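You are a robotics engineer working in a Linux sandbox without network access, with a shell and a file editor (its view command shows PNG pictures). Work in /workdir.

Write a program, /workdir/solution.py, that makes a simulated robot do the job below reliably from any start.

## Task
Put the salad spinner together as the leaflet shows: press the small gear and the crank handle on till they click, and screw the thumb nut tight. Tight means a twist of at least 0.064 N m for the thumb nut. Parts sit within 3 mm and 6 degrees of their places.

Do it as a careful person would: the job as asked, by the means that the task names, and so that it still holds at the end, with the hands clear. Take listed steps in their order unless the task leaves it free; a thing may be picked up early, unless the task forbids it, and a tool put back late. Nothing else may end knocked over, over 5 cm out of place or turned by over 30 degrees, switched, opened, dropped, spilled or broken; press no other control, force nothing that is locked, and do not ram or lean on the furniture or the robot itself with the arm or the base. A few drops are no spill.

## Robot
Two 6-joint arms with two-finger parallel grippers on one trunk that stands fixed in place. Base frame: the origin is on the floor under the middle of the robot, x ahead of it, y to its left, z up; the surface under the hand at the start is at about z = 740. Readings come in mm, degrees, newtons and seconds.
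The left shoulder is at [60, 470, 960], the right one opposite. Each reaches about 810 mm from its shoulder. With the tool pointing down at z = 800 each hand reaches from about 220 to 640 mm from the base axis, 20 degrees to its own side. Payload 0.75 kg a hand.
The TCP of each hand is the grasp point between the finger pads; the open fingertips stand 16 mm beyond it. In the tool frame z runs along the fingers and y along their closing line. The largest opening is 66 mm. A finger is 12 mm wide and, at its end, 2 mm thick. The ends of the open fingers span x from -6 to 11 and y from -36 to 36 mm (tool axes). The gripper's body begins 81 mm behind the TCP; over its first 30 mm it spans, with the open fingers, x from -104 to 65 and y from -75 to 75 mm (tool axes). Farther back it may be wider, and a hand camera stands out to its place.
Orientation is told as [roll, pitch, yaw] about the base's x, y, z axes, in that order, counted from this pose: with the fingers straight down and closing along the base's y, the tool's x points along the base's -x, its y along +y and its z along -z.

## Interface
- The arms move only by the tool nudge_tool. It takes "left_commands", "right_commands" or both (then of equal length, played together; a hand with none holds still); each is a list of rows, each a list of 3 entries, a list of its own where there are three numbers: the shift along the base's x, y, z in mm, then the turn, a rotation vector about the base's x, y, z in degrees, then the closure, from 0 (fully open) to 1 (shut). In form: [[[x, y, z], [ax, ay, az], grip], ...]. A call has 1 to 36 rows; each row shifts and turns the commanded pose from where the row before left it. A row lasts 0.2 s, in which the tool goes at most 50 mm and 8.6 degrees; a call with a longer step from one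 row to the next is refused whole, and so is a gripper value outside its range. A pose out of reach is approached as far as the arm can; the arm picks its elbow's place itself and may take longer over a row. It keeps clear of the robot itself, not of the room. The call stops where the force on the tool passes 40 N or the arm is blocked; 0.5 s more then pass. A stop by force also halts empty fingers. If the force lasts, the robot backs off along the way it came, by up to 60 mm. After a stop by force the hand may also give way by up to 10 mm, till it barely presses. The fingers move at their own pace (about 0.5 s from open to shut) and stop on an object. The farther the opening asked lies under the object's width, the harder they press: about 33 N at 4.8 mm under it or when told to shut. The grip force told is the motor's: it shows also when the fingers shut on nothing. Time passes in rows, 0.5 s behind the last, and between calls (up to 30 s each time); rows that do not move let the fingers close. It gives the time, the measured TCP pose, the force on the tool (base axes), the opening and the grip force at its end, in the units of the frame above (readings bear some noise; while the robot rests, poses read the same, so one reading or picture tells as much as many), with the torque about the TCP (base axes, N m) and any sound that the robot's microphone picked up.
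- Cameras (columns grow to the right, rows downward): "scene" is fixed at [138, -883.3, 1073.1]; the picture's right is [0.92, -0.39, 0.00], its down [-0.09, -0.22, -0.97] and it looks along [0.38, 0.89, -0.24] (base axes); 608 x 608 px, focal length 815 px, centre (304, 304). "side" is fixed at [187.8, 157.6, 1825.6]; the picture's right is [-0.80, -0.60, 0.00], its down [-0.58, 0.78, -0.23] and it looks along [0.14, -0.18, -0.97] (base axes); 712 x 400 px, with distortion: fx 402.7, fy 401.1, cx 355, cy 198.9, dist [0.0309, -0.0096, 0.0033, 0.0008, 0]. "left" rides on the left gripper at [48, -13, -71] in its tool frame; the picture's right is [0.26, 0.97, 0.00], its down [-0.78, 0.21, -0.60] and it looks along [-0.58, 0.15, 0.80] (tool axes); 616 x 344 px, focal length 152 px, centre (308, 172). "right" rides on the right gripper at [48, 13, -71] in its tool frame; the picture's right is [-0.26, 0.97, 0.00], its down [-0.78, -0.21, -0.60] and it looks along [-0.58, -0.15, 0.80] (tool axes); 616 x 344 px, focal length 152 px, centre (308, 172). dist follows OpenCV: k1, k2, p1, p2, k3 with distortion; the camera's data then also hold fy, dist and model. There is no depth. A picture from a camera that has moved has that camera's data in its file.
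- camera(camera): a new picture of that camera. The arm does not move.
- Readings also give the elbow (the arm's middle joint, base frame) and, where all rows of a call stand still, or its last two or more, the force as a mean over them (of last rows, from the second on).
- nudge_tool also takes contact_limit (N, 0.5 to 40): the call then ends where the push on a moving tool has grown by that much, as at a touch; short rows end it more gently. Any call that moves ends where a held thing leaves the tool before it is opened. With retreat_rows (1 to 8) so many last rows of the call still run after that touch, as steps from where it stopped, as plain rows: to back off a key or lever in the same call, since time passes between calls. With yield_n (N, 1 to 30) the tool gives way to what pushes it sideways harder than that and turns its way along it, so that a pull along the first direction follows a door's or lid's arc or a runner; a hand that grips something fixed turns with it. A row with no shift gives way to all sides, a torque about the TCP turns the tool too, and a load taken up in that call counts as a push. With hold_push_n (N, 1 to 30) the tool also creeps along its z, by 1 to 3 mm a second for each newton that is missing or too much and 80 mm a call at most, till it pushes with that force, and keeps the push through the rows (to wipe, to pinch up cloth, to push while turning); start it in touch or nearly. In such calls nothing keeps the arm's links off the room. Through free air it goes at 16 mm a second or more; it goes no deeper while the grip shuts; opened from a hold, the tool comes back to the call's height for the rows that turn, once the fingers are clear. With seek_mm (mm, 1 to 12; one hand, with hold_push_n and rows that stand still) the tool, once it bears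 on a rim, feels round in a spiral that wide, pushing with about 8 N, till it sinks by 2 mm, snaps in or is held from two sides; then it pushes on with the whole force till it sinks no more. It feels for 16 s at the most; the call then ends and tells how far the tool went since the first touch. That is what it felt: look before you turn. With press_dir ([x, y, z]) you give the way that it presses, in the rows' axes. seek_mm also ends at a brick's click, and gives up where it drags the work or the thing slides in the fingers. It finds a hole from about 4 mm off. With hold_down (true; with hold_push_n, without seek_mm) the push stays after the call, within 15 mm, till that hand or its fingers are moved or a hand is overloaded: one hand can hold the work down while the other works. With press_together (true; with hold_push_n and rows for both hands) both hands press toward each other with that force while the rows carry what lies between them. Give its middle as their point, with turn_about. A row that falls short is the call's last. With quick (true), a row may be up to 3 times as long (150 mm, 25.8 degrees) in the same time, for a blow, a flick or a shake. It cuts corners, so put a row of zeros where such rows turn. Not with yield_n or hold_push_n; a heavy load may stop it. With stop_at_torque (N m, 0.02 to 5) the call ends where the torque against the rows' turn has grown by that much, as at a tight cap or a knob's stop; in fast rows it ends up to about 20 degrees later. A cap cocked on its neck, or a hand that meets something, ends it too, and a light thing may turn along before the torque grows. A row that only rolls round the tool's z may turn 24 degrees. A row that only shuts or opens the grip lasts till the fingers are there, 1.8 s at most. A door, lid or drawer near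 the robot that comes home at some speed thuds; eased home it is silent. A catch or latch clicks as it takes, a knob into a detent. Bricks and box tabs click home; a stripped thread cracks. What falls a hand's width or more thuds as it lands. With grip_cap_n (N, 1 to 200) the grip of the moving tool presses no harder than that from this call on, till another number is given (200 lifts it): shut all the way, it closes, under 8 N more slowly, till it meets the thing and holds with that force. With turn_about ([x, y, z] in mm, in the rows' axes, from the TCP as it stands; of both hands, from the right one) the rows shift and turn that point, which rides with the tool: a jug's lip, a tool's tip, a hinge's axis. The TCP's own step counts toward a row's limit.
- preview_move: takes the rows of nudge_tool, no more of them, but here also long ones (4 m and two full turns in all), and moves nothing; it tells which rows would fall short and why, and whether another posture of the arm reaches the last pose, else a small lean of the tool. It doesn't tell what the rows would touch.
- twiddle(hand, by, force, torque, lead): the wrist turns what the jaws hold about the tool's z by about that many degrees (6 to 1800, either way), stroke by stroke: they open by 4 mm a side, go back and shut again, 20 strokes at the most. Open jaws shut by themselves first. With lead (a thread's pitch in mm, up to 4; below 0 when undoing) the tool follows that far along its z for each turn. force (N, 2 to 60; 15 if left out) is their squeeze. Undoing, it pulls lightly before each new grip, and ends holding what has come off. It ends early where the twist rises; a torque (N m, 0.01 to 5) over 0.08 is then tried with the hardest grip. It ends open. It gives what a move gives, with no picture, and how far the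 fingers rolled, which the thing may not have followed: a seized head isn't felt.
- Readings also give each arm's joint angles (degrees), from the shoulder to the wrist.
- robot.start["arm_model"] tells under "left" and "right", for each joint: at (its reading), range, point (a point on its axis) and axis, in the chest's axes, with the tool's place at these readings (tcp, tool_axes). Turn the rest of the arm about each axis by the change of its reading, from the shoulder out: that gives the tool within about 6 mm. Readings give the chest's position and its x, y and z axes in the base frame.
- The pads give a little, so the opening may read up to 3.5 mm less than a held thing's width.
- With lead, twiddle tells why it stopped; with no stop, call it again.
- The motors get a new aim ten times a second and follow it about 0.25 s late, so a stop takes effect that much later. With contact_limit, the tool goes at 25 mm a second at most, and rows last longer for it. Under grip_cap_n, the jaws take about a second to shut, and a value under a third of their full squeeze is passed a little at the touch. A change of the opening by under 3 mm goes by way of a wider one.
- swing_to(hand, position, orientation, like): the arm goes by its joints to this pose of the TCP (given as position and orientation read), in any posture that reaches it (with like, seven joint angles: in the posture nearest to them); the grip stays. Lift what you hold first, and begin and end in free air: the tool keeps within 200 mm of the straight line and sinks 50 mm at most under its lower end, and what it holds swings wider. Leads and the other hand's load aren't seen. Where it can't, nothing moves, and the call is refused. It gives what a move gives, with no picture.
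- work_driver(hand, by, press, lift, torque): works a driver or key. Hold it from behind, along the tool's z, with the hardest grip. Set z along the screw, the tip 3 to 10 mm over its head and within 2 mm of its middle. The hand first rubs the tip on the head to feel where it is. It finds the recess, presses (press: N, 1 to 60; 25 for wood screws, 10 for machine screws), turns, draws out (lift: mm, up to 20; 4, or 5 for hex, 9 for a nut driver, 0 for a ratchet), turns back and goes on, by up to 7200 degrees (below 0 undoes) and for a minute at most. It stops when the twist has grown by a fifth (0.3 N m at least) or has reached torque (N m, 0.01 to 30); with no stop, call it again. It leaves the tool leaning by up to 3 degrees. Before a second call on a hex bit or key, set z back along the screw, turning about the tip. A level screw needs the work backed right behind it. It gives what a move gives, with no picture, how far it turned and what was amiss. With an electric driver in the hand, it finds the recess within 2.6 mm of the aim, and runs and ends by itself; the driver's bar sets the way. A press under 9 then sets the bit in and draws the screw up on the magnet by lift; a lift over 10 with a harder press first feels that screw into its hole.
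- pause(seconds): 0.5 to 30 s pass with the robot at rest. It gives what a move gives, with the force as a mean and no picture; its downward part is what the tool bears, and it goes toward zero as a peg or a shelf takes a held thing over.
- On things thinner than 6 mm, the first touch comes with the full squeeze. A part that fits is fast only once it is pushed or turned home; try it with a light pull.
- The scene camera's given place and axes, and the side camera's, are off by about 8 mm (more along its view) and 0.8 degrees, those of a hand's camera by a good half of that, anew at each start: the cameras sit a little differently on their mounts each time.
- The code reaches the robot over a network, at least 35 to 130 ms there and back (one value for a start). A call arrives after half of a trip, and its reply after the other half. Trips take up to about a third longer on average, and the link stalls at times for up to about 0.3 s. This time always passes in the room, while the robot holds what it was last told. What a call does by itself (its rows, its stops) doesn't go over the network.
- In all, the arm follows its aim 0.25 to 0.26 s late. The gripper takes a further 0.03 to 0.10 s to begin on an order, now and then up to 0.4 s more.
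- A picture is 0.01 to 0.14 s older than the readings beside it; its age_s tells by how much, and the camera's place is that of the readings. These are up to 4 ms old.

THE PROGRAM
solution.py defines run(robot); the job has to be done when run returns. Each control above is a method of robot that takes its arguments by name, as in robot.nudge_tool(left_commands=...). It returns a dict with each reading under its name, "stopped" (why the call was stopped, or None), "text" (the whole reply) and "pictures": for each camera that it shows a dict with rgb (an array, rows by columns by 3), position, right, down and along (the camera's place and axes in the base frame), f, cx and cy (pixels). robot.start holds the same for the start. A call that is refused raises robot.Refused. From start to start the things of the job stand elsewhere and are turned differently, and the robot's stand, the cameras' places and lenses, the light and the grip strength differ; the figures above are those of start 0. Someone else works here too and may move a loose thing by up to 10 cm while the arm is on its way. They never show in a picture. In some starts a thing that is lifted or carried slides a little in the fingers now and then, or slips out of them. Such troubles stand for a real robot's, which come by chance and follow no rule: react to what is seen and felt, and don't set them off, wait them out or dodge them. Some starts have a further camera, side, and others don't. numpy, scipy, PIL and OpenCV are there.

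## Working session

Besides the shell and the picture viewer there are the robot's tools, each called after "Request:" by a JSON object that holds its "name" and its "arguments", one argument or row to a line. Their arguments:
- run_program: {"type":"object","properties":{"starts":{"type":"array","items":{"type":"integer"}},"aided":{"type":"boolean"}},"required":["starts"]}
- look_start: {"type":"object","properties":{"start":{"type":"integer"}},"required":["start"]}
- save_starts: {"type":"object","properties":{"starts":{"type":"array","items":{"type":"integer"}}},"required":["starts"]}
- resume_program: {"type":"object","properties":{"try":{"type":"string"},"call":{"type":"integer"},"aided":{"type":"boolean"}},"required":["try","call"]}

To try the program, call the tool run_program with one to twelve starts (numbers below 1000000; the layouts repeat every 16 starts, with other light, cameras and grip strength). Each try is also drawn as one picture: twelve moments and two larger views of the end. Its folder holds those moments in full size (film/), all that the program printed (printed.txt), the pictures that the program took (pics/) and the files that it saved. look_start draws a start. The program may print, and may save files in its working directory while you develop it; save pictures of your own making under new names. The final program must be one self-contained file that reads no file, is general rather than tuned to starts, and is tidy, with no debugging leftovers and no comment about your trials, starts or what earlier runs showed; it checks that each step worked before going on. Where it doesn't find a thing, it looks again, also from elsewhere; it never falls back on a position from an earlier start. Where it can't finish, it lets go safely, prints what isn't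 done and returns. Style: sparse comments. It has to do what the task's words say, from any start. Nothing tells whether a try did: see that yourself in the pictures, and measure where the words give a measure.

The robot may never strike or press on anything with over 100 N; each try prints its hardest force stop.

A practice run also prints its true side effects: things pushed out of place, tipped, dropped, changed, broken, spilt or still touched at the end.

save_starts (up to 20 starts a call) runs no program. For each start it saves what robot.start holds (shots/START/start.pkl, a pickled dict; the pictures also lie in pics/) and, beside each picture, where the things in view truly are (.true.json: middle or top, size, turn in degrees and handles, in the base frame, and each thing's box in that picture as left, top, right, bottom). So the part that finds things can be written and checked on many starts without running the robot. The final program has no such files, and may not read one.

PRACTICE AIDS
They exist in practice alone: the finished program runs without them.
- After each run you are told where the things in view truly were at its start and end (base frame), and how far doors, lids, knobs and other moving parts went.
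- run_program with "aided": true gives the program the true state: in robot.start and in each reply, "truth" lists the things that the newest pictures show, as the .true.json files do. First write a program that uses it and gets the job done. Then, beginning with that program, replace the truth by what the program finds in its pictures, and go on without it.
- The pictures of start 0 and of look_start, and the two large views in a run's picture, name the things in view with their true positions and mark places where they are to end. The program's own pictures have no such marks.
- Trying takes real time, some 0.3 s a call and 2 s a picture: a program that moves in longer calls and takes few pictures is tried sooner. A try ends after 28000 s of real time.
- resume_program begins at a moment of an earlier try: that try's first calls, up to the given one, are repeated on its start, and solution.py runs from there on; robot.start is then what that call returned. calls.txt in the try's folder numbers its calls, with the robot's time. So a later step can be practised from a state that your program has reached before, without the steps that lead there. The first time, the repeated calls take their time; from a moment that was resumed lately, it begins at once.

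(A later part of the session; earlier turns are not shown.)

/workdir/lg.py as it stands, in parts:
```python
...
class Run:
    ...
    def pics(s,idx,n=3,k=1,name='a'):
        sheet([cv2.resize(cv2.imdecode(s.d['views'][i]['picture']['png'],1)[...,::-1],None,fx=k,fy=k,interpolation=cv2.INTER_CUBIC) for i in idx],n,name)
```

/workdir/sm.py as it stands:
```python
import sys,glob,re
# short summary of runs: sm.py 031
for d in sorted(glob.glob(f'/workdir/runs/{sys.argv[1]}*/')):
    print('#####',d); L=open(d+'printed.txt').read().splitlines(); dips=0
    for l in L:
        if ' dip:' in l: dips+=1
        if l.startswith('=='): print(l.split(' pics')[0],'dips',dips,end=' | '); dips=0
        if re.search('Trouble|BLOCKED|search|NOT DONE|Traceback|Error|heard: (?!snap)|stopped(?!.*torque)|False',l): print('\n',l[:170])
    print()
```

Request:
{"name": "run_program", "arguments": {
  "starts": [20,25,29,16],
  "aided": true
}}

```text
start 20: the program ran to its end; ended at 381 s after 320 calls; force stops 0; side effects: none; picture: runs/032_start20/film.png
truly, at the start (base frame, mm): spinner bowl middle [420.0, -29.0, 783.0], turned 83.0 degrees; spinner basket middle [429.0, 288.0, 776.0], turned -89.0 degrees; drive disc middle [584.0, 187.0, 766.0], turned -89.0 degrees; spinner lid middle [552.0, -310.0, 771.0], turned -90.0 degrees; crank wheel middle [372.0, -429.0, 762.0], turned 149.0 degrees; small gear middle [306.0, -170.0, 747.0], turned -55.0 degrees; thumb nut middle [422.0, -301.0, 751.0], turned -22.0 degrees; crank handle middle [334.0, -263.0, 759.0], turned -91.0 degrees; grey parts tray middle [505.0, 240.0, 746.0], turned -89.0 degrees; black parts tray middle [490.0, -355.0, 746.0], turned -90.0 degrees
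truly, at the end (base frame, mm): spinner bowl middle [361.0, -4.0, 783.0], turned 86.0 degrees; spinner basket middle [362.0, -5.0, 781.0], turned -119.0 degrees; drive disc middle [361.0, -5.0, 829.0], turned -117.0 degrees; spinner lid middle [361.0, -5.0, 847.0], turned -123.0 degrees; crank wheel middle [372.0, -429.0, 762.0], turned 149.0 degrees; small gear middle [290.0, -19.0, 835.0], turned -51.0 degrees; thumb nut middle [422.0, -301.0, 751.0], turned -22.0 degrees; crank handle middle [334.0, -263.0, 759.0], turned -91.0 degrees; black parts tray middle [490.0, -355.0, 746.0], turned -90.0 degrees; grey parts tray middle [505.0, 240.0, 746.0], turned -89.0 degrees
t0)
== 2 at call 105 clock 144.9 pics 25 cpu 28 wall 299
 107 inspect: basket (365.3,-4.4,748.8 y0 t1.0 s1.00/211) T(361,-4 z749 y-119 t0)
 117 pick: disc (588.7,186.0,742.9 y0 t0.4 s1.00/175) l lean7 q6 -1 str579 w10.9 held 4.1,-0.0,26.8 T(587,186 z772 y-89 t1)
 120 measure: gap 50.5 off -2.1,1.4 held 4.7,0.1,26.9 s0.97 w10.9 (363.3,-4.1,857.3 y-30 t0.3) T(359,-4 z858 y-119 t0) F-2
 121 bowl_change: 0.000
 125 measure: gap 11.9 off 0.1,1.1 held 4.6,0.1,27.0 s1.00 w10.9 (365.5,-4.4,819.0 y-29 t0.6) T(362,-4 z819 y-118 t1) F2
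 127 dip: (366.5,-5.3,811.8 y-29 t0.5) T(363,-5 z812 y-118 t1) F2
 131 push: 0.0 (367.2,-6.1,805.7 y-29 t0.1) T(363,-6 z806 y-118 t1) F1
 132 measure: gap -1.3 off 1.5,-0.3 held 5.0,-0.1,26.9 s1.00 w10.9 (366.9,-5.8,805.8 y-29 t0.8) T(363,-6 z806 y-118 t1) F1
 135 push: 4 (367.1,-6.1,805.7 y-29 t0.2) T(363,-6 z806 y-118 t1) F0
 140 seated: True (364.5,-5.9,805.6 y0 t0.2 s1.00/214) rel -0.8,-0.5,-1.2 T(361,-5 z807 y-117 t0)
== 3 at call 140 clock 176.5 pics 33 cpu 30 wall 358
 144 inspect: disc (362.1,-5.6,807.5 y0 t0.5 s0.98/210) T(361,-5 z807 y-117 t0)
 159 pick: lid (532.8,-406.0,743.2 y-87 t0.6 s0.91/184) r lean0 q6 -88 str480 w29.5 held 3.3,-0.0,25.5 T(531,-403 z767 y-86 t0)
 162 measure: gap 58.3 off -1.3,-2.1 held 3.9,0.2,26.1 s0.83 w29.5 (361.1,-7.8,878.3 y-123 t2.1) T(360,-5 z872 y-123 t3) F-4
 163 bowl_change: 0.009
 170 measure: gap 40.7 off -0.1,0.8 held 3.8,0.3,26.1 s0.83 w29.5 (362.4,-4.8,861.3 y-123 t0.1) T(361,-3 z859 y-123 t0) F1
 172 dip: (362.4,-6.0,849.8 y-123 t0.5) T(361,-4 z846 y-123 t1) F2
 178 push: 0.0 (362.0,-6.1,820.8 y-123 t0.2) T(361,-5 z820 y-123 t0) F4
 179 measure: gap 0.2 off -0.5,-0.4 held 3.8,0.3,25.9 s0.79 w29.5 (362.0,-6.1,821.0 y-123 t0.5) T(361,-5 z820 y-123 t0) F4
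 182 push: 4 (362.2,-5.9,820.8 y-123 t0.4) T(361,-5 z820 y-123 t0) F2
 187 seated: True (362.1,-5.5,821.3 y-125 t0.4 s0.93/237) rel -0.1,0.1,0.8 T(361,-5 z820 y-123 t0)
== 4 at call 187 clock 224.6 pics 42 cpu 32 wall 467
 189 inspect: lid (362.1,-5.7,821.1 y-124 t0.2 s0.93/236) T(361,-5 z820 y-123 t0)
Trouble: the gear is nowhere to be seen.
 222 inspect: lid (362.2,-5.4,821.1 y-125 t0.3 s0.92/234) T(361,-5 z820 y-123 t0)
Trouble: the gear is nowhere to be seen.
 255 inspect: lid (362.5,-5.4,821.2 y-124 t0.3 s0.93/236) T(361,-5 z820 y-123 t0)
Trouble: the gear is nowhere to be seen.
 288 inspect: lid (362.2,-5.6,821.0 y-125 t0.4 s0.92/234) T(361,-5 z820 y-123 t0)
Trouble: the gear is nowhere to be seen.
NOT DONE press the small gear on

start 25: the program ran to its end; ended at 494 s after 394 calls; force stops 0; side effects: none; picture: runs/032_start25/film.png
truly, at the start (base frame, mm): spinner bowl middle [465.0, 35.0, 783.0], turned -90.0 degrees; spinner basket middle [377.0, 353.0, 776.0], turned -93.0 degrees; drive disc middle [525.0, 241.0, 766.0], turned -93.0 degrees; spinner lid middle [516.0, -257.0, 771.0], turned 138.0 degrees; crank wheel middle [313.0, -335.0, 762.0], turned 134.0 degrees; small gear middle [505.0, -88.0, 747.0], turned -100.0 degrees; thumb nut middle [286.0, 12.0, 747.0], turned 60.0 degrees; crank handle middle [286.0, -138.0, 759.0], turned 164.0 degrees; black parts tray middle [440.0, -255.0, 746.0], turned -90.0 degrees; grey parts tray middle [449.0, 299.0, 746.0], turned -93.0 degrees
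truly, at the end (base frame, mm): spinner bowl middle [355.0, 44.0, 783.0], turned -90.0 degrees; spinner basket middle [355.0, 43.0, 781.0], turned -66.0 degrees; drive disc middle [354.0, 43.0, 829.0], turned -40.0 degrees; spinner lid middle [354.0, 42.0, 847.0], turned -134.0 degrees; crank wheel middle [309.0, 5.0, 859.0], turned -174.0 degrees; small gear middle [354.0, 43.0, 848.0], turned -39.0 degrees; thumb nut middle [318.0, 6.0, 870.0], turned 41.0 degrees; crank handle middle [271.0, 1.0, 878.0], turned -146.0 degrees; black parts tray middle [440.0, -255.0, 746.0], turned -90.0 degrees; grey parts tray middle [449.0, 299.0, 746.0], turned -93.0 degrees; green napkin middle [448.0, -586.0, 758.0]
19 y-128 t1)
 320 roll: 300 tcp 326.0,-1.5,883.7 q6 150 T0.01 F0 w26.4 T(325,1 z867 y-60 t0) T(354,42 z819 y-125 t0)
 325 roll: 299 tcp 327.5,-2.4,881.1 q6 149 T0.01 F0 w26.8 T(326,1 z866 y2 t0) T(355,42 z820 y-125 t0)
 330 roll: 299 tcp 327.3,-3.3,881.5 q6 149 T0.04 F-1 w27.0 T(326,1 z867 y64 t1) T(355,42 z819 y-126 t1)
 335 roll: 300 tcp 326.4,-2.5,881.0 q6 150 T0.0 F1 w26.9 T(325,2 z865 y126 t1) T(355,42 z819 y-127 t1)
   [340] stopped in row 5 (right hand): the torque grew by the amount asked; the commanded pose is now the measured one
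 340 roll: 300 tcp 325.9,-1.9,882.2 q6 -64 T-0.05 F1 w26.0 T(322,6 z864 y51 t0) T(354,45 z819 y-129 t0)
 343 find_nut: (323.8,0.4,863.3 y0 t0.0 s0.83/55) T(322,5 z863 y51 t0)
 347 roll: 2 tcp 323.1,-0.8,877.1 q6 -63 T0.17 F9 w25.9 T(321,6 z863 y48 t0) T(354,44 z820 y-131 t0)
 348 roll: 2 tcp 323.1,-0.8,877.1 q6 -60 T0.16 F6 w25.6 T(321,6 z863 y46 t0) T(354,44 z820 y-131 t0)
 349 roll: 2 tcp 323.4,-0.5,877.0 q6 -58 T0.16 F8 w25.6 T(321,6 z863 y44 t0) T(355,44 z820 y-132 t0)
 350 roll: 2 tcp 323.7,-0.0,876.9 q6 -55 T0.18 F11 w25.7 T(321,7 z863 y42 t0) T(355,44 z820 y-132 t0)
 351 roll: 2 tcp 323.8,-0.0,876.8 q6 -53 T0.25 F10 w25.7 T(321,7 z863 y42 t0) T(356,44 z820 y-133 t0)
 356 inspect: wheel (321.7,1.9,840.2 y-178 t0.6 s0.69/154) T(311,7 z841 y-177 t0)
 356 find_nut: (321.5,1.2,864.0 y0 t0.0 s0.98/48) T(321,7 z863 y41 t0)
== 8 at call 356 clock 448.0 pics 63 cpu 50 wall 944
 358 inspect: wheel (321.9,2.2,840.2 y-178 t0.4 s0.68/165) T(311,7 z841 y-177 t0)
 369 pick: handle (283.6,-142.4,745.4 y-0 t0.1 s1.00/51) r lean0 q6 42 str401 w22.7 held 3.6,0.0,27.1 T(287,-137 z770 y164 t0)
 372 measure: gap 31.2 off 1.0,1.2 held 1.6,-0.2,30.0 s0.38 w22.7 (274.6,1.4,892.8 y50 t5.2) T(273,6 z894 y-146 t1) F-1 on (321.9,2.3,840.3 y-178 t0.6 s0.79/74)
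 376 measure: gap 16.5 off 0.7,1.2 held -0.5,-0.6,35.7 s0.38 w22.7 (273.9,1.2,878.2 y50 t0.4) T(272,6 z884 y-146 t6) F0 on (321.8,2.1,840.6 y-178 t1.0 s0.84/76)
 379 dip: (273.6,-0.3,875.7 y50 t0.5) T(272,4 z881 y-146 t6) F3
 382 push: 0.0 (272.6,-0.5,868.9 y50 t0.2) T(271,4 z875 y-146 t6) F6
 383 measure: gap 10.0 off -1.9,-1.0 held 0.4,-0.3,33.1 s0.36 w22.7 (272.2,-1.0,871.6 y50 t0.1) T(271,4 z875 y-146 t6) F6 on (322.7,2.0,840.8 y-178 t1.1 s0.88/66)
   [386] heard: snap
 387 push: 16 (271.0,-5.2,856.8 y50 t1.1) T(270,1 z861 y-146 t1) F6
 392 seated: True (272.0,-3.9,863.7 y-0 t0.1 s0.51/26) rel -2.3,-4.1,1.9 T(271,1 z863 y-146 t0)
== 9 at call 392 clock 490.5 pics 70 cpu 54 wall 1023

start 29: the program ran to its end; ended at 512 s after 397 calls; force stops 0; side effects: none; picture: runs/032_start29/film.png
truly, at the start (base frame, mm): spinner bowl middle [514.0, 110.0, 783.0], turned 91.0 degrees; spinner basket middle [355.0, 461.0, 776.0], turned -89.0 degrees; drive disc middle [510.0, 360.0, 766.0], turned -89.0 degrees; spinner lid middle [502.0, -110.0, 771.0], turned -90.0 degrees; crank wheel middle [367.0, -273.0, 762.0], turned -96.0 degrees; small gear middle [300.0, -42.0, 751.0], turned -7.0 degrees; thumb nut middle [538.0, -237.0, 751.0], turned 136.0 degrees; crank handle middle [286.0, -175.0, 759.0], turned -105.0 degrees; black parts tray middle [440.0, -155.0, 746.0], turned -90.0 degrees; grey parts tray middle [431.0, 413.0, 746.0], turned -89.0 degrees; green napkin middle [447.0, -486.0, 758.0]
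truly, at the end (base frame, mm): spinner bowl middle [367.0, 76.0, 783.0], turned 76.0 degrees; spinner basket middle [367.0, 76.0, 781.0], turned -151.0 degrees; drive disc middle [368.0, 75.0, 829.0], turned -136.0 degrees; spinner lid middle [369.0, 76.0, 847.0], turned -134.0 degrees; crank wheel middle [326.0, 34.0, 859.0], turned -139.0 degrees; small gear middle [368.0, 75.0, 848.0], turned 8.0 degrees; thumb nut middle [333.0, 40.0, 870.0], turned 154.0 degrees; crank handle middle [297.0, 9.0, 878.0], turned -94.0 degrees; grey parts tray middle [431.0, 413.0, 746.0], turned -89.0 degrees; black parts tray middle [440.0, -155.0, 746.0], turned -90.0 degrees; green napkin middle [447.0, -486.0, 758.0]
871 y171 t0)
 311 roll: 301 tcp 326.5,33.5,881.4 q6 150 T0.0 F3 w26.1 T(327,34 z870 y-130 t0) T(350,80 z820 y-117 t0)
 316 roll: 300 tcp 325.8,34.4,879.8 q6 150 T0.01 F1 w26.1 T(327,35 z869 y-71 t0) T(350,80 z819 y-118 t0)
 321 roll: 300 tcp 325.4,34.5,879.5 q6 150 T0.03 F-0 w26.4 T(327,35 z868 y-11 t1) T(351,80 z819 y-119 t0)
 326 roll: 300 tcp 325.9,34.2,880.5 q6 150 T0.0 F1 w25.9 T(327,35 z867 y48 t0) T(351,79 z819 y-119 t0)
 331 roll: 300 tcp 325.2,34.2,881.0 q6 150 T-0.01 F1 w26.2 T(327,34 z867 y108 t1) T(352,79 z819 y-120 t1)
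 336 roll: 300 tcp 325.5,33.7,882.5 q6 150 T0.03 F2 w26.2 T(328,34 z865 y168 t1) T(352,78 z819 y-119 t1)
 341 roll: 299 tcp 324.9,32.2,883.2 q6 149 T0.03 F0 w26.2 T(328,32 z865 y-132 t1) T(352,77 z819 y-118 t1)
   [346] stopped in row 5 (left hand): the torque grew by the amount asked; the commanded pose is now the measured one
 346 roll: 300 tcp 333.4,38.1,883.4 q6 -85 T-0.11 F1 w26.4 T(331,38 z863 y163 t1) T(365,76 z819 y-132 t0)
 349 find_nut: (329.7,36.9,863.4 y0 t0.0 s0.92/60) T(332,38 z863 y163 t0)
 353 roll: 2 tcp 330.3,37.6,880.3 q6 -84 T0.15 F9 w26.1 T(332,39 z863 y161 t0) T(366,77 z819 y-132 t0)
 354 roll: 2 tcp 330.3,37.6,880.2 q6 -81 T0.12 F9 w26.1 T(332,39 z863 y158 t0) T(366,77 z819 y-132 t0)
 355 roll: 2 tcp 330.3,37.6,880.2 q6 -79 T0.19 F9 w26.1 T(332,39 z863 y156 t0) T(366,77 z819 y-132 t0)
 356 roll: 2 tcp 330.9,37.1,880.3 q6 -77 T0.21 F9 w26.1 T(332,38 z863 y155 t0) T(367,75 z819 y-134 t0)
 361 inspect: wheel (332.2,38.1,839.2 y-139 t0.1 s0.56/113) T(325,32 z841 y-138 t0)
 361 find_nut: (331.6,37.7,861.7 y-0 t0.0 s0.71/34) T(332,38 z863 y154 t0)
== 8 at call 361 clock 465.8 pics 62 cpu 55 wall 959
 365 inspect: wheel (329.1,36.8,841.5 y-138 t0.4 s0.70/173) T(325,32 z841 y-138 t0)
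 377 pick: handle (281.8,-177.2,745.8 y-0 t0.1 s0.98/51) r lean1 q6 -1 str373 w22.2 held 0.3,0.0,26.0 T(287,-174 z769 y-105 t0)
 380 measure: gap 37.1 off 0.7,-0.9 held 0.6,0.4,24.6 s0.72 w22.2 (294.4,3.3,899.8 y11 t2.1) T(298,7 z895 y-94 t1) F-2 on (329.3,36.8,841.3 y-138 t0.6 s0.90/53)
 383 measure: gap 24.8 off 0.6,0.1 held 0.7,0.6,24.2 s0.94 w22.2 (294.2,4.8,887.1 y11 t0.5) T(298,9 z882 y-94 t2) F1 on (329.6,37.0,840.7 y-138 t0.6 s0.82/47)
 387 dip: (292.7,4.0,878.6 y11 t1.3) T(297,8 z873 y-94 t3) F7
   [388] heard: snap
 390 push: 0.0 (292.0,4.0,865.5 y11 t0.3) T(296,8 z861 y-94 t2) F4
 395 seated: True (294.2,5.8,865.4 y-0 t0.1 s0.81/39) rel 0.5,1.0,3.2 T(297,9 z863 y-94 t0)
== 9 at call 395 clock 508.6 pics 68 cpu 58 wall 1032

start 16: the program ran to its end; ended at 533 s after 422 calls; force stops 0; side effects: none; picture: runs/032_start16/film.png
truly, at the start (base frame, mm): spinner bowl middle [516.0, -26.0, 783.0], turned 6.0 degrees; spinner basket middle [367.0, 336.0, 776.0], turned -89.0 degrees; drive disc middle [521.0, 232.0, 766.0], turned -89.0 degrees; spinner lid middle [497.0, -257.0, 771.0], turned -91.0 degrees; crank wheel middle [304.0, -365.0, 762.0], turned 93.0 degrees; small gear middle [381.0, 18.0, 747.0], turned -8.0 degrees; thumb nut middle [266.0, 21.0, 747.0], turned -18.0 degrees; crank handle middle [389.0, -103.0, 755.0], turned -173.0 degrees; black parts tray middle [434.0, -301.0, 746.0], turned -91.0 degrees; grey parts tray middle [443.0, 286.0, 746.0], turned -89.0 degrees
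truly, at the end (base frame, mm): spinner bowl middle [374.0, -3.0, 783.0], turned 7.0 degrees; spinner basket middle [375.0, -3.0, 781.0], turned -115.0 degrees; drive disc middle [375.0, -2.0, 829.0], turned -116.0 degrees; spinner lid middle [375.0, -2.0, 847.0], turned -136.0 degrees; crank wheel middle [331.0, -42.0, 859.0], turned -141.0 degrees; small gear middle [375.0, -2.0, 848.0], turned 65.0 degrees; thumb nut middle [338.0, -37.0, 870.0], turned -22.0 degrees; crank handle middle [302.0, -67.0, 878.0], turned -161.0 degrees; black parts tray middle [434.0, -300.0, 746.0], turned -91.0 degrees; grey parts tray middle [443.0, 286.0, 746.0], turned -89.0 degrees; green napkin middle [447.0, -636.0, 758.0]
67
 333 inspect: wheel (338.5,-41.7,839.4 y-123 t0.1 s0.71/177) T(339,-52 z841 y-124 t0)
 333 find_nut: (337.9,-41.9,869.9 y0 t0.0 s0.96/53) T(344,-44 z871 y-10 t0)
 339 roll: 299 tcp 339.3,-39.4,883.4 q6 149 T0.02 F-0 w26.7 T(345,-43 z870 y52 t0) T(376,-3 z819 y-128 t0)
 344 roll: 300 tcp 338.2,-41.3,880.0 q6 149 T0.05 F0 w26.6 T(344,-44 z870 y113 t0) T(375,-4 z820 y-129 t0)
 349 roll: 300 tcp 337.5,-40.9,881.3 q6 149 T0.0 F0 w26.8 T(343,-43 z869 y174 t1) T(375,-4 z819 y-130 t1)
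 354 roll: 300 tcp 337.7,-40.9,881.3 q6 149 T0.0 F-0 w27.0 T(343,-45 z867 y-123 t0) T(375,-5 z820 y-128 t0)
 359 roll: 300 tcp 337.5,-41.3,881.3 q6 150 T0.0 F0 w26.9 T(343,-46 z866 y-62 t0) T(373,-5 z820 y-126 t0)
 364 roll: 300 tcp 338.0,-41.0,882.2 q6 149 T-0.04 F0 w27.1 T(344,-45 z866 y-1 t0) T(375,-5 z820 y-128 t0)
 369 roll: 300 tcp 337.8,-41.2,881.9 q6 149 T-0.02 F0 w26.7 T(343,-46 z864 y61 t0) T(373,-5 z820 y-126 t0)
   [374] stopped in row 6 (right hand): the torque grew by the amount asked; the commanded pose is now the measured one
 374 roll: 300 tcp 336.4,-40.4,881.4 q6 -51 T-0.09 F1 w25.8 T(340,-38 z863 y-17 t0) T(375,-1 z819 y-133 t0)
 377 find_nut: (335.1,-35.5,861.8 y0 t0.0 s0.73/56) T(340,-38 z863 y-17 t0)
 381 roll: 2 tcp 334.6,-35.7,878.0 q6 -51 T0.17 F5 w26.6 T(340,-38 z863 y-18 t0) T(375,-1 z819 y-133 t0)
 382 roll: 2 tcp 334.5,-35.9,877.9 q6 -48 T0.18 F6 w26.6 T(340,-38 z863 y-20 t0) T(375,-2 z819 y-135 t0)
 387 inspect: wheel (330.6,-36.5,839.8 y-138 t0.1 s0.75/199) T(329,-46 z841 y-139 t0)
 387 find_nut: (330.1,-37.0,863.3 y0 t0.0 s0.95/54) T(336,-39 z863 y-21 t0)
== 8 at call 387 clock 495.2 pics 64 cpu 50 wall 994
 389 inspect: wheel (330.2,-36.1,839.6 y-138 t0.1 s0.74/190) T(329,-46 z841 y-139 t0)
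 398 pick: handle (561.8,-411.6,745.2 y-0 t0.1 s1.00/55) r lean0 q6 1 str512 w22.2 held 2.9,-0.0,27.4 T(567,-416 z769 y145 t0)
 401 measure: gap 40.9 off -2.5,-3.6 held 3.2,0.2,26.3 s0.91 w22.2 (293.2,-71.4,902.0 y53 t0.4) T(300,-73 z900 y-161 t0) F-1 on (331.1,-35.6,839.0 y-138 t0.2 s1.00/44)
 405 measure: gap 23.5 off 0.4,0.2 held 3.3,0.2,26.0 s0.88 w22.2 (295.8,-68.2,885.2 y53 t0.1) T(302,-70 z883 y-161 t0) F2 on (330.9,-36.2,839.5 y-138 t0.2 s0.87/41)
 411 dip: (294.3,-69.8,873.2 y53 t1.6) T(300,-71 z870 y-162 t1) F2
   [413] heard: snap
 415 push: 0.0 (294.7,-66.0,864.2 y53 t0.2) T(301,-68 z861 y-161 t2) F-1
 420 seated: True (295.8,-65.3,863.6 y-0 t0.1 s0.62/32) rel 0.5,3.1,2.0 T(302,-67 z863 y-161 t0)
== 9 at call 420 clock 529.4 pics 69 cpu 52 wall 1065
```

```bash
cd /workdir && python3 sm.py 032; sed -n '1,/== 2/p' runs/032_start20/printed.txt | cut -c1-230; cat > t35.py <<'E'
from lg import *
r=Run('032_start20')
for i,v in enumerate(r.d['views'][:48]): print(i,v['call'],v['side'][0],v['truth'].get('gear',{}).get('centre'),v['truth'].get('gear',{}).get('tilt'),end=' | ')
r.pics([42,43,44,45],2)
E
python3 t35.py
```

```text
##### /workdir/runs/032_start16/
== 0 at call 21 clock 36.6 dips 0 | 
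  103 lower: BLOCKED 0.9,1.3,3.0
== 1 at call 107 clock 151.5 dips 0 | == 2 at call 149 clock 195.8 dips 1 | == 3 at call 188 clock 231.6 dips 1 | == 4 at call 229 clock 273.1 dips 1 | == 5 at call 260 clock 304.4 dips 1 | == 6 at call 295 clock 354.8 dips 1 | == 7 at call 330 clock 390.3 dips 1 | == 8 at call 387 clock 495.2 dips 0 | == 9 at call 420 clock 529.4 dips 1 | 
##### /workdir/runs/032_start20/
== 0 at call 21 clock 38.4 dips 0 | 
  41 lower: BLOCKED 0.3,-0.7,4.6

  61 lower: BLOCKED 1.3,1.1,3.2
== 1 at call 65 clock 102.7 dips 0 | == 2 at call 105 clock 144.9 dips 1 | == 3 at call 140 clock 176.5 dips 1 | == 4 at call 187 clock 224.6 dips 1 | 
 Trouble: the gear is nowhere to be seen.

 Trouble: the gear is nowhere to be seen.

 Trouble: the gear is nowhere to be seen.

 Trouble: the gear is nowhere to be seen.

 NOT DONE press the small gear on

##### /workdir/runs/032_start25/
== 0 at call 21 clock 37.1 dips 0 | 
  63 lower: BLOCKED 1.4,-1.3,2.8
== 1 at call 67 clock 108.0 dips 0 | == 2 at call 107 clock 145.2 dips 1 | == 3 at call 142 clock 176.3 dips 1 | == 4 at call 183 clock 220.4 dips 1 | == 5 at call 213 clock 250.1 dips 1 | == 6 at call 266 clock 309.5 dips 1 | == 7 at call 296 clock 338.5 dips 1 | == 8 at call 356 clock 448.0 dips 0 | == 9 at call 392 clock 490.5 dips 1 | 
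##### /workdir/runs/032_start29/
== 0 at call 21 clock 39.0 dips 0 | 
  67 lower: BLOCKED -0.1,-0.8,2.2
== 1 at call 71 clock 123.4 dips 0 | == 2 at call 109 clock 159.4 dips 1 | == 3 at call 145 clock 190.7 dips 1 | == 4 at call 189 clock 233.8 dips 1 | == 5 at call 221 clock 273.4 dips 1 | == 6 at call 260 clock 317.3 dips 1 | == 7 at call 298 clock 352.9 dips 1 | 
  305 search: wheel (326.1,34.8,840.2 y-117 t0.1 s0.55/129) T(322,26 z841 y-117 t0)
== 8 at call 361 clock 465.8 dips 0 | == 9 at call 395 clock 508.6 dips 1 | 
 21 survey: bowl(6.9,-3.4,0.1) basket(4.0,-1.8,0.4) disc(4.7,-1.5,0.2) lid(20.4,90.9,0.2) wheel(-1.9,-1.5,-1.0) gear(0.7,1.1,2.0) nut(0.5,-0.6,-2.2) handle(-0.6,1.0,-1.7) front 293 
    l[-0.4,0.1,-0.2,1.3,-1.3,-0.4] lens 1.1,-0.3,-0.4 -0.2,0.2,-0.2 r[-0.4,0.5,-0.7,0.1,0.5,2.5] lens 0.7,2.8,-1.6 -0.1,-0.2,-0.3
== 0 at call 21 clock 38.4 pics 10 cpu 24 wall 92
 23 inspect: bowl (421.3,-29.9,742.3 y-0 t0.1 s1.00/240) T(420,-29 z740 y83 t0)
 23 choose_spot: 364.0,-8.0,740.0
 34 pick: gear (308.0,-168.2,740.2 y3 t0.0 s0.83/75) r lean1 q6 87 str391 w30.9 held 2.4,-0.0,17.6 T(307,-169 z765 y-55 t0)
 41 lower: BLOCKED 0.3,-0.7,4.6
 43 push: 0.0 (484.8,-460.6,750.2 y44 t0.3) T(482,-458 z753 y-14 t0) F10
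 45 set_down: 484.0,-460.0,744.0
 48 inspect: bowl (421.4,-29.9,742.6 y0 t0.2 s1.00/241) T(420,-29 z740 y83 t0)
 61 lower: BLOCKED 1.3,1.1,3.2
 65 inspect: bowl (362.2,-4.0,742.9 y-0 t0.3 s0.99/236) T(361,-4 z740 y86 t0)
== 1 at call 65 clock 102.7 pics 17 cpu 26 wall 210
 69 inspect: bowl (365.3,-4.4,740.9 y-0 t1.1 s1.00/239) T(361,-4 z740 y86 t0)
 79 pick: basket (432.6,287.6,743.7 y0 t0.6 s0.93/144) l lean0 q6 -1 str420 w23.9 held 3.9,0.0,29.3 T(429,287 z769 y-89 t0)
 82 measure: gap 101.0 off 0.9,-0.5 held 2.8,0.2,30.3 s0.30 w23.9 (366.5,-4.5,851.1 y-31 t0.8) T(362,-3 z852 y-120 t0) F-2
 83 bowl_change: 0.000
 88 measure: gap 22.2 off 0.2,0.1 held 2.8,0.2,30.3 s0.32 w23.9 (365.8,-3.9,772.5 y-31 t0.1) T(362,-3 z773 y-120 t0) F0
 90 dip: (366.9,-5.2,766.7 y-31 t0.3) T(362,-4 z768 y-120 t0) F2
 96 push: 0.0 (365.6,-5.1,747.5 y-31 t0.3) T(362,-4 z749 y-120 t0) F1
 97 measure: gap -2.6 off 0.1,-1.2 held 2.8,0.2,30.3 s0.33 w23.9 (365.6,-5.2,747.5 y-31 t0.4) T(362,-4 z749 y-120 t0) F1
 100 push: 4 (365.5,-5.1,747.5 y-31 t0.1) T(361,-4 z749 y-119 t0) F1
 105 seated: True (365.3,-4.3,748.8 y0 t0.9 s1.00/212) rel -0.1,-0.1,-1.1 T(361,-4 z749 y-119 t0)
== 2 at call 105 clock 144.9 pics 25 cpu 28 wall 299
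0 1 l [306.0, -170.0, 747.0] 0 | 1 3 l [306.0, -170.0, 747.0] 0 | 2 5 l [306.0, -170.0, 747.0] 0 | 3 6 r [306.0, -170.0, 747.0] 0 | 4 8 r [306.0, -170.0, 747.0] 0 | 5 10 r [306.0, -170.0, 747.0] 0 | 6 13 l [306.0, -170.0, 747.0] 0 | 7 15 l [306.0, -170.0, 747.0] 0 | 8 19 r [306.0, -170.0, 747.0] 0 | 9 21 r [306.0, -170.0, 747.0] 0 | 10 23 r [306.0, -170.0, 747.0] 0 | 11 26 r [306.0, -170.0, 747.0] 0 | 12 28 r [306.0, -170.0, 747.0] 0 | 13 38 r [481.0, -456.0, 787.0] 0 | 14 48 r [482.0, -458.0, 760.0] 0 | 15 50 r [482.0, -458.0, 760.0] 0 | 16 65 r [482.0, -458.0, 760.0] 0 | 17 69 l [482.0, -458.0, 760.0] 0 | 18 70 r [482.0, -458.0, 760.0] 0 | 19 73 l [482.0, -458.0, 760.0] 0 | 20 82 l [482.0, -458.0, 760.0] 0 | 21 83 r [482.0, -458.0, 760.0] 0 | 22 88 l [482.0, -458.0, 760.0] 0 | 23 97 l [482.0, -458.0, 760.0] 0 | 24 105 l [482.0, -458.0, 760.0] 0 | 25 107 l [482.0, -458.0, 760.0] 0 | 26 108 r [482.0, -458.0, 760.0] 0 | 27 111 l [482.0, -458.0, 760.0] 0 | 28 120 l [482.0, -458.0, 760.0] 0 | 29 121 r [482.0, -458.0, 760.0] 0 | 30 125 l [482.0, -458.0, 760.0] 0 | 31 132 l [482.0, -458.0, 760.0] 0 | 32 140 l [482.0, -458.0, 760.0] 0 | 33 144 r [482.0, -458.0, 760.0] 0 | 34 145 l [482.0, -458.0, 760.0] 0 | 35 149 r [482.0, -458.0, 760.0] 0 | 36 153 r [482.0, -458.0, 760.0] 0 | 37 162 r [289.0, -20.0, 893.0] 3 | 38 163 l [289.0, -20.0, 893.0] 3 | 39 170 r [290.0, -18.0, 875.0] 0 | 40 179 r [290.0, -20.0, 835.0] 0 | 41 187 r [290.0, -19.0, 835.0] 0 | 42 189 r [290.0, -19.0, 835.0] 0 | 43 192 r [290.0, -19.0, 835.0] 0 | 44 195 r [290.0, -19.0, 835.0] 0 | 45 197 r [290.0, -19.0, 835.0] 0 | 46 199 r [290.0, -19.0, 835.0] 0 | 47 201 r [290.0, -19.0, 835.0] 0 | 
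```

View /workdir/v/a.png

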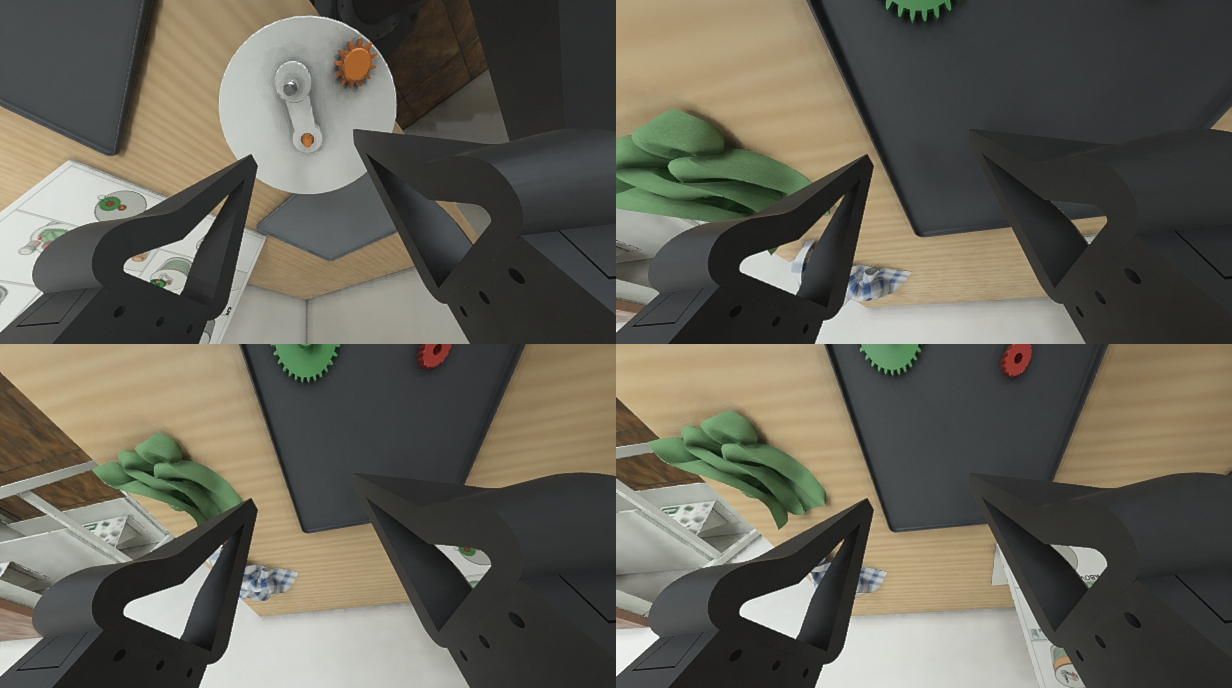

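```bash
cd /workdir && cat > t36.py <<'E'
from lg import *
r=Run('032_start25'); 
for i in range(300,354):
    n,k,rep=r.log[i]
    if 'clock' not in rep: continue
    T={t['name'].split()[-1]:t for t in rep.get('truth',[])}
    rows=k.get('right_commands'); d=np.sum([x[0] for x in rows],0) if rows else None; w=np.sum([x[1] for x in rows],0) if rows else None
    print(i+1,d,None if w is None else round(w[2]),'z',rep['right_position'][2],'F',rep['right_ft_force'][2],'w',rep['right_gripper_width'],'wheel',T.get('wheel',{}).get('yaw'),T.get('wheel',{}).get('foot_top_z'),'nut',T.get('nut',{}).get('foot_top_z'))
E
python3 t36.py | tail -42; grep -n "find_nut\|inspect: wheel" runs/032_start25/printed.txt | cut -c1-150
```

```text
312 [0. 0. 0.] 0 z 882.3 F 0.0 w 37.5 wheel -127.0 [841.0, 878.0] nut [869.0, 883.0]
313 [0. 0. 0.] 299 z 879.9 F -0.7 w 37.5 wheel -127.0 [841.0, 878.0] nut [869.0, 883.0]
314 [0. 0. 0.] 0 z 879.9 F 0.2 w 26.3 wheel -126.0 [841.0, 878.0] nut [869.0, 883.0]
315 [0. 0. 0.] -299 z 879.6 F 0.6 w 26.3 wheel -171.0 [840.0, 879.0] nut [868.0, 882.0]
316 [0. 0. 0.] 0 z 879.8 F -1.0 w 36.5 wheel -169.0 [841.0, 878.0] nut [868.0, 882.0]
317 [0.   1.39 1.99] 0 z 882.0 F -1.9 w 36.5 wheel -169.0 [841.0, 878.0] nut [868.0, 882.0]
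318 [0. 0. 0.] 300 z 884.9 F 0.5 w 36.5 wheel -169.0 [841.0, 878.0] nut [868.0, 882.0]
319 [0. 0. 0.] 0 z 885.2 F 2.5 w 26.4 wheel -165.0 [841.0, 878.0] nut [868.0, 882.0]
320 [0. 0. 0.] -300 z 884.6 F 0.0 w 26.4 wheel -163.0 [841.0, 878.0] nut [867.0, 881.0]
321 [0. 0. 0.] 0 z 884.4 F -0.1 w 37.5 wheel -163.0 [841.0, 878.0] nut [867.0, 881.0]
322 [0. 0. 0.] 0 z 884.4 F -0.1 w 37.5 wheel -163.0 [841.0, 878.0] nut [867.0, 881.0]
323 [0. 0. 0.] 299 z 882.8 F 0.0 w 37.5 wheel -163.0 [841.0, 878.0] nut [867.0, 881.0]
324 [0. 0. 0.] 0 z 882.9 F -0.5 w 26.8 wheel -162.0 [841.0, 878.0] nut [867.0, 881.0]
325 [0. 0. 0.] -299 z 882.0 F 0.3 w 26.8 wheel -163.0 [841.0, 878.0] nut [866.0, 880.0]
326 [0. 0. 0.] 0 z 882.0 F -0.1 w 36.6 wheel -163.0 [841.0, 878.0] nut [865.0, 879.0]
327 [0. 0. 0.] 0 z 882.0 F -0.3 w 36.6 wheel -163.0 [841.0, 878.0] nut [865.0, 879.0]
328 [0. 0. 0.] 299 z 880.5 F 0.0 w 36.6 wheel -163.0 [841.0, 878.0] nut [865.0, 879.0]
329 [0. 0. 0.] 0 z 881.6 F 0.5 w 27.0 wheel -163.0 [841.0, 879.0] nut [866.0, 881.0]
330 [0. 0. 0.] -299 z 882.4 F -1.3 w 27.0 wheel -164.0 [842.0, 882.0] nut [867.0, 882.0]
331 [0. 0. 0.] 0 z 882.4 F -0.6 w 36.5 wheel -164.0 [841.0, 878.0] nut [864.0, 878.0]
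332 [0. 0. 0.] 0 z 882.5 F 0.4 w 36.5 wheel -164.0 [841.0, 878.0] nut [864.0, 878.0]
333 [0. 0. 0.] 300 z 881.5 F -0.9 w 36.5 wheel -164.0 [841.0, 878.0] nut [864.0, 878.0]
334 [0. 0. 0.] 0 z 881.4 F 1.4 w 26.9 wheel -164.0 [841.0, 878.0] nut [864.0, 878.0]
335 [0. 0. 0.] -300 z 881.9 F 1.1 w 26.9 wheel -166.0 [841.0, 880.0] nut [865.0, 879.0]
336 [0. 0. 0.] 0 z 882.1 F -1.2 w 36.6 wheel -165.0 [841.0, 878.0] nut [863.0, 877.0]
337 [1.11 0.   0.  ] 0 z 882.6 F -0.2 w 36.6 wheel -165.0 [841.0, 878.0] nut [863.0, 877.0]
338 [0. 0. 0.] 299 z 882.9 F 0.6 w 36.6 wheel -165.0 [841.0, 878.0] nut [863.0, 877.0]
339 [0. 0. 0.] 0 z 882.4 F 2.0 w 26.9 wheel -164.0 [841.0, 878.0] nut [863.0, 877.0]
340 [0. 0. 0.] -300 z 883.1 F 0.6 w 26.0 wheel -169.0 [841.0, 879.0] nut [864.0, 878.0]
341 [0. 0. 0.] 0 z 882.9 F -0.5 w 37.0 wheel -169.0 [841.0, 878.0] nut [863.0, 877.0]
342 [0. 0. 0.] 0 z 882.9 F 0.0 w 37.0 wheel -169.0 [841.0, 878.0] nut [863.0, 877.0]
344 [-2.62  2.27 -7.25] 0 z 878.3 F 0.0 w 37.0 wheel -169.0 [841.0, 878.0] nut [863.0, 877.0]
345 [0. 0. 0.] 0 z 878.2 F 0.9 w 25.9 wheel -175.0 [841.0, 878.0] nut [863.0, 877.0]
346 [-0.84 -2.29 -7.86] 0 z 878.1 F 11.7 w 25.9 wheel -175.0 [841.0, 878.0] nut [863.0, 877.0]
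347 [0. 0. 0.] -2 z 878.0 F 9.4 w 25.9 wheel -175.0 [841.0, 878.0] nut [863.0, 877.0]
348 [0. 0. 0.] -2 z 878.0 F 6.5 w 25.6 wheel -177.0 [840.0, 878.0] nut [863.0, 877.0]
349 [0. 0. 0.] -2 z 877.9 F 7.6 w 25.6 wheel -179.0 [840.0, 878.0] nut [863.0, 877.0]
350 [0. 0. 0.] -2 z 877.8 F 10.8 w 25.7 wheel 180.0 [840.0, 878.0] nut [863.0, 877.0]
351 [0. 0. 0.] -2 z 877.7 F 10.3 w 25.7 wheel 178.0 [840.0, 878.0] nut [863.0, 877.0]
352 [ 2.27  1.83 11.4 ] 0 z 877.8 F 5.4 w 25.8 wheel 177.0 [840.0, 878.0] nut [863.0, 877.0]
353 [0. 0. 0.] 0 z 875.3 F 0.8 w 37.7 wheel -177.0 [841.0, 878.0] nut [863.0, 877.0]
354 [ 0.72  1.4  46.57] -1 z 911.1 F -3.5 w 37.7 wheel -177.0 [841.0, 878.0] nut [863.0, 877.0]
66: 268 inspect: wheel (327.9,-5.2,840.5 y-125 t0.1 s0.77/178) T(321,-8 z841 y-124 t0)
76: 299 inspect: wheel (328.3,-3.2,839.8 y-126 t0.0 s0.68/151) T(322,-6 z841 y-126 t0)
77: 299 find_nut: (328.0,-3.1,869.3 y-0 t0.0 s0.92/46) T(327,2 z871 y53 t0)
87: 343 find_nut: (323.8,0.4,863.3 y0 t0.0 s0.83/55) T(322,5 z863 y51 t0)
93: 356 inspect: wheel (321.7,1.9,840.2 y-178 t0.6 s0.69/154) T(311,7 z841 y-177 t0)
94: 356 find_nut: (321.5,1.2,864.0 y0 t0.0 s0.98/48) T(321,7 z863 y41 t0)
96: 358 inspect: wheel (321.9,2.2,840.2 y-178 t0.4 s0.68/165) T(311,7 z841 y-177 t0)
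```

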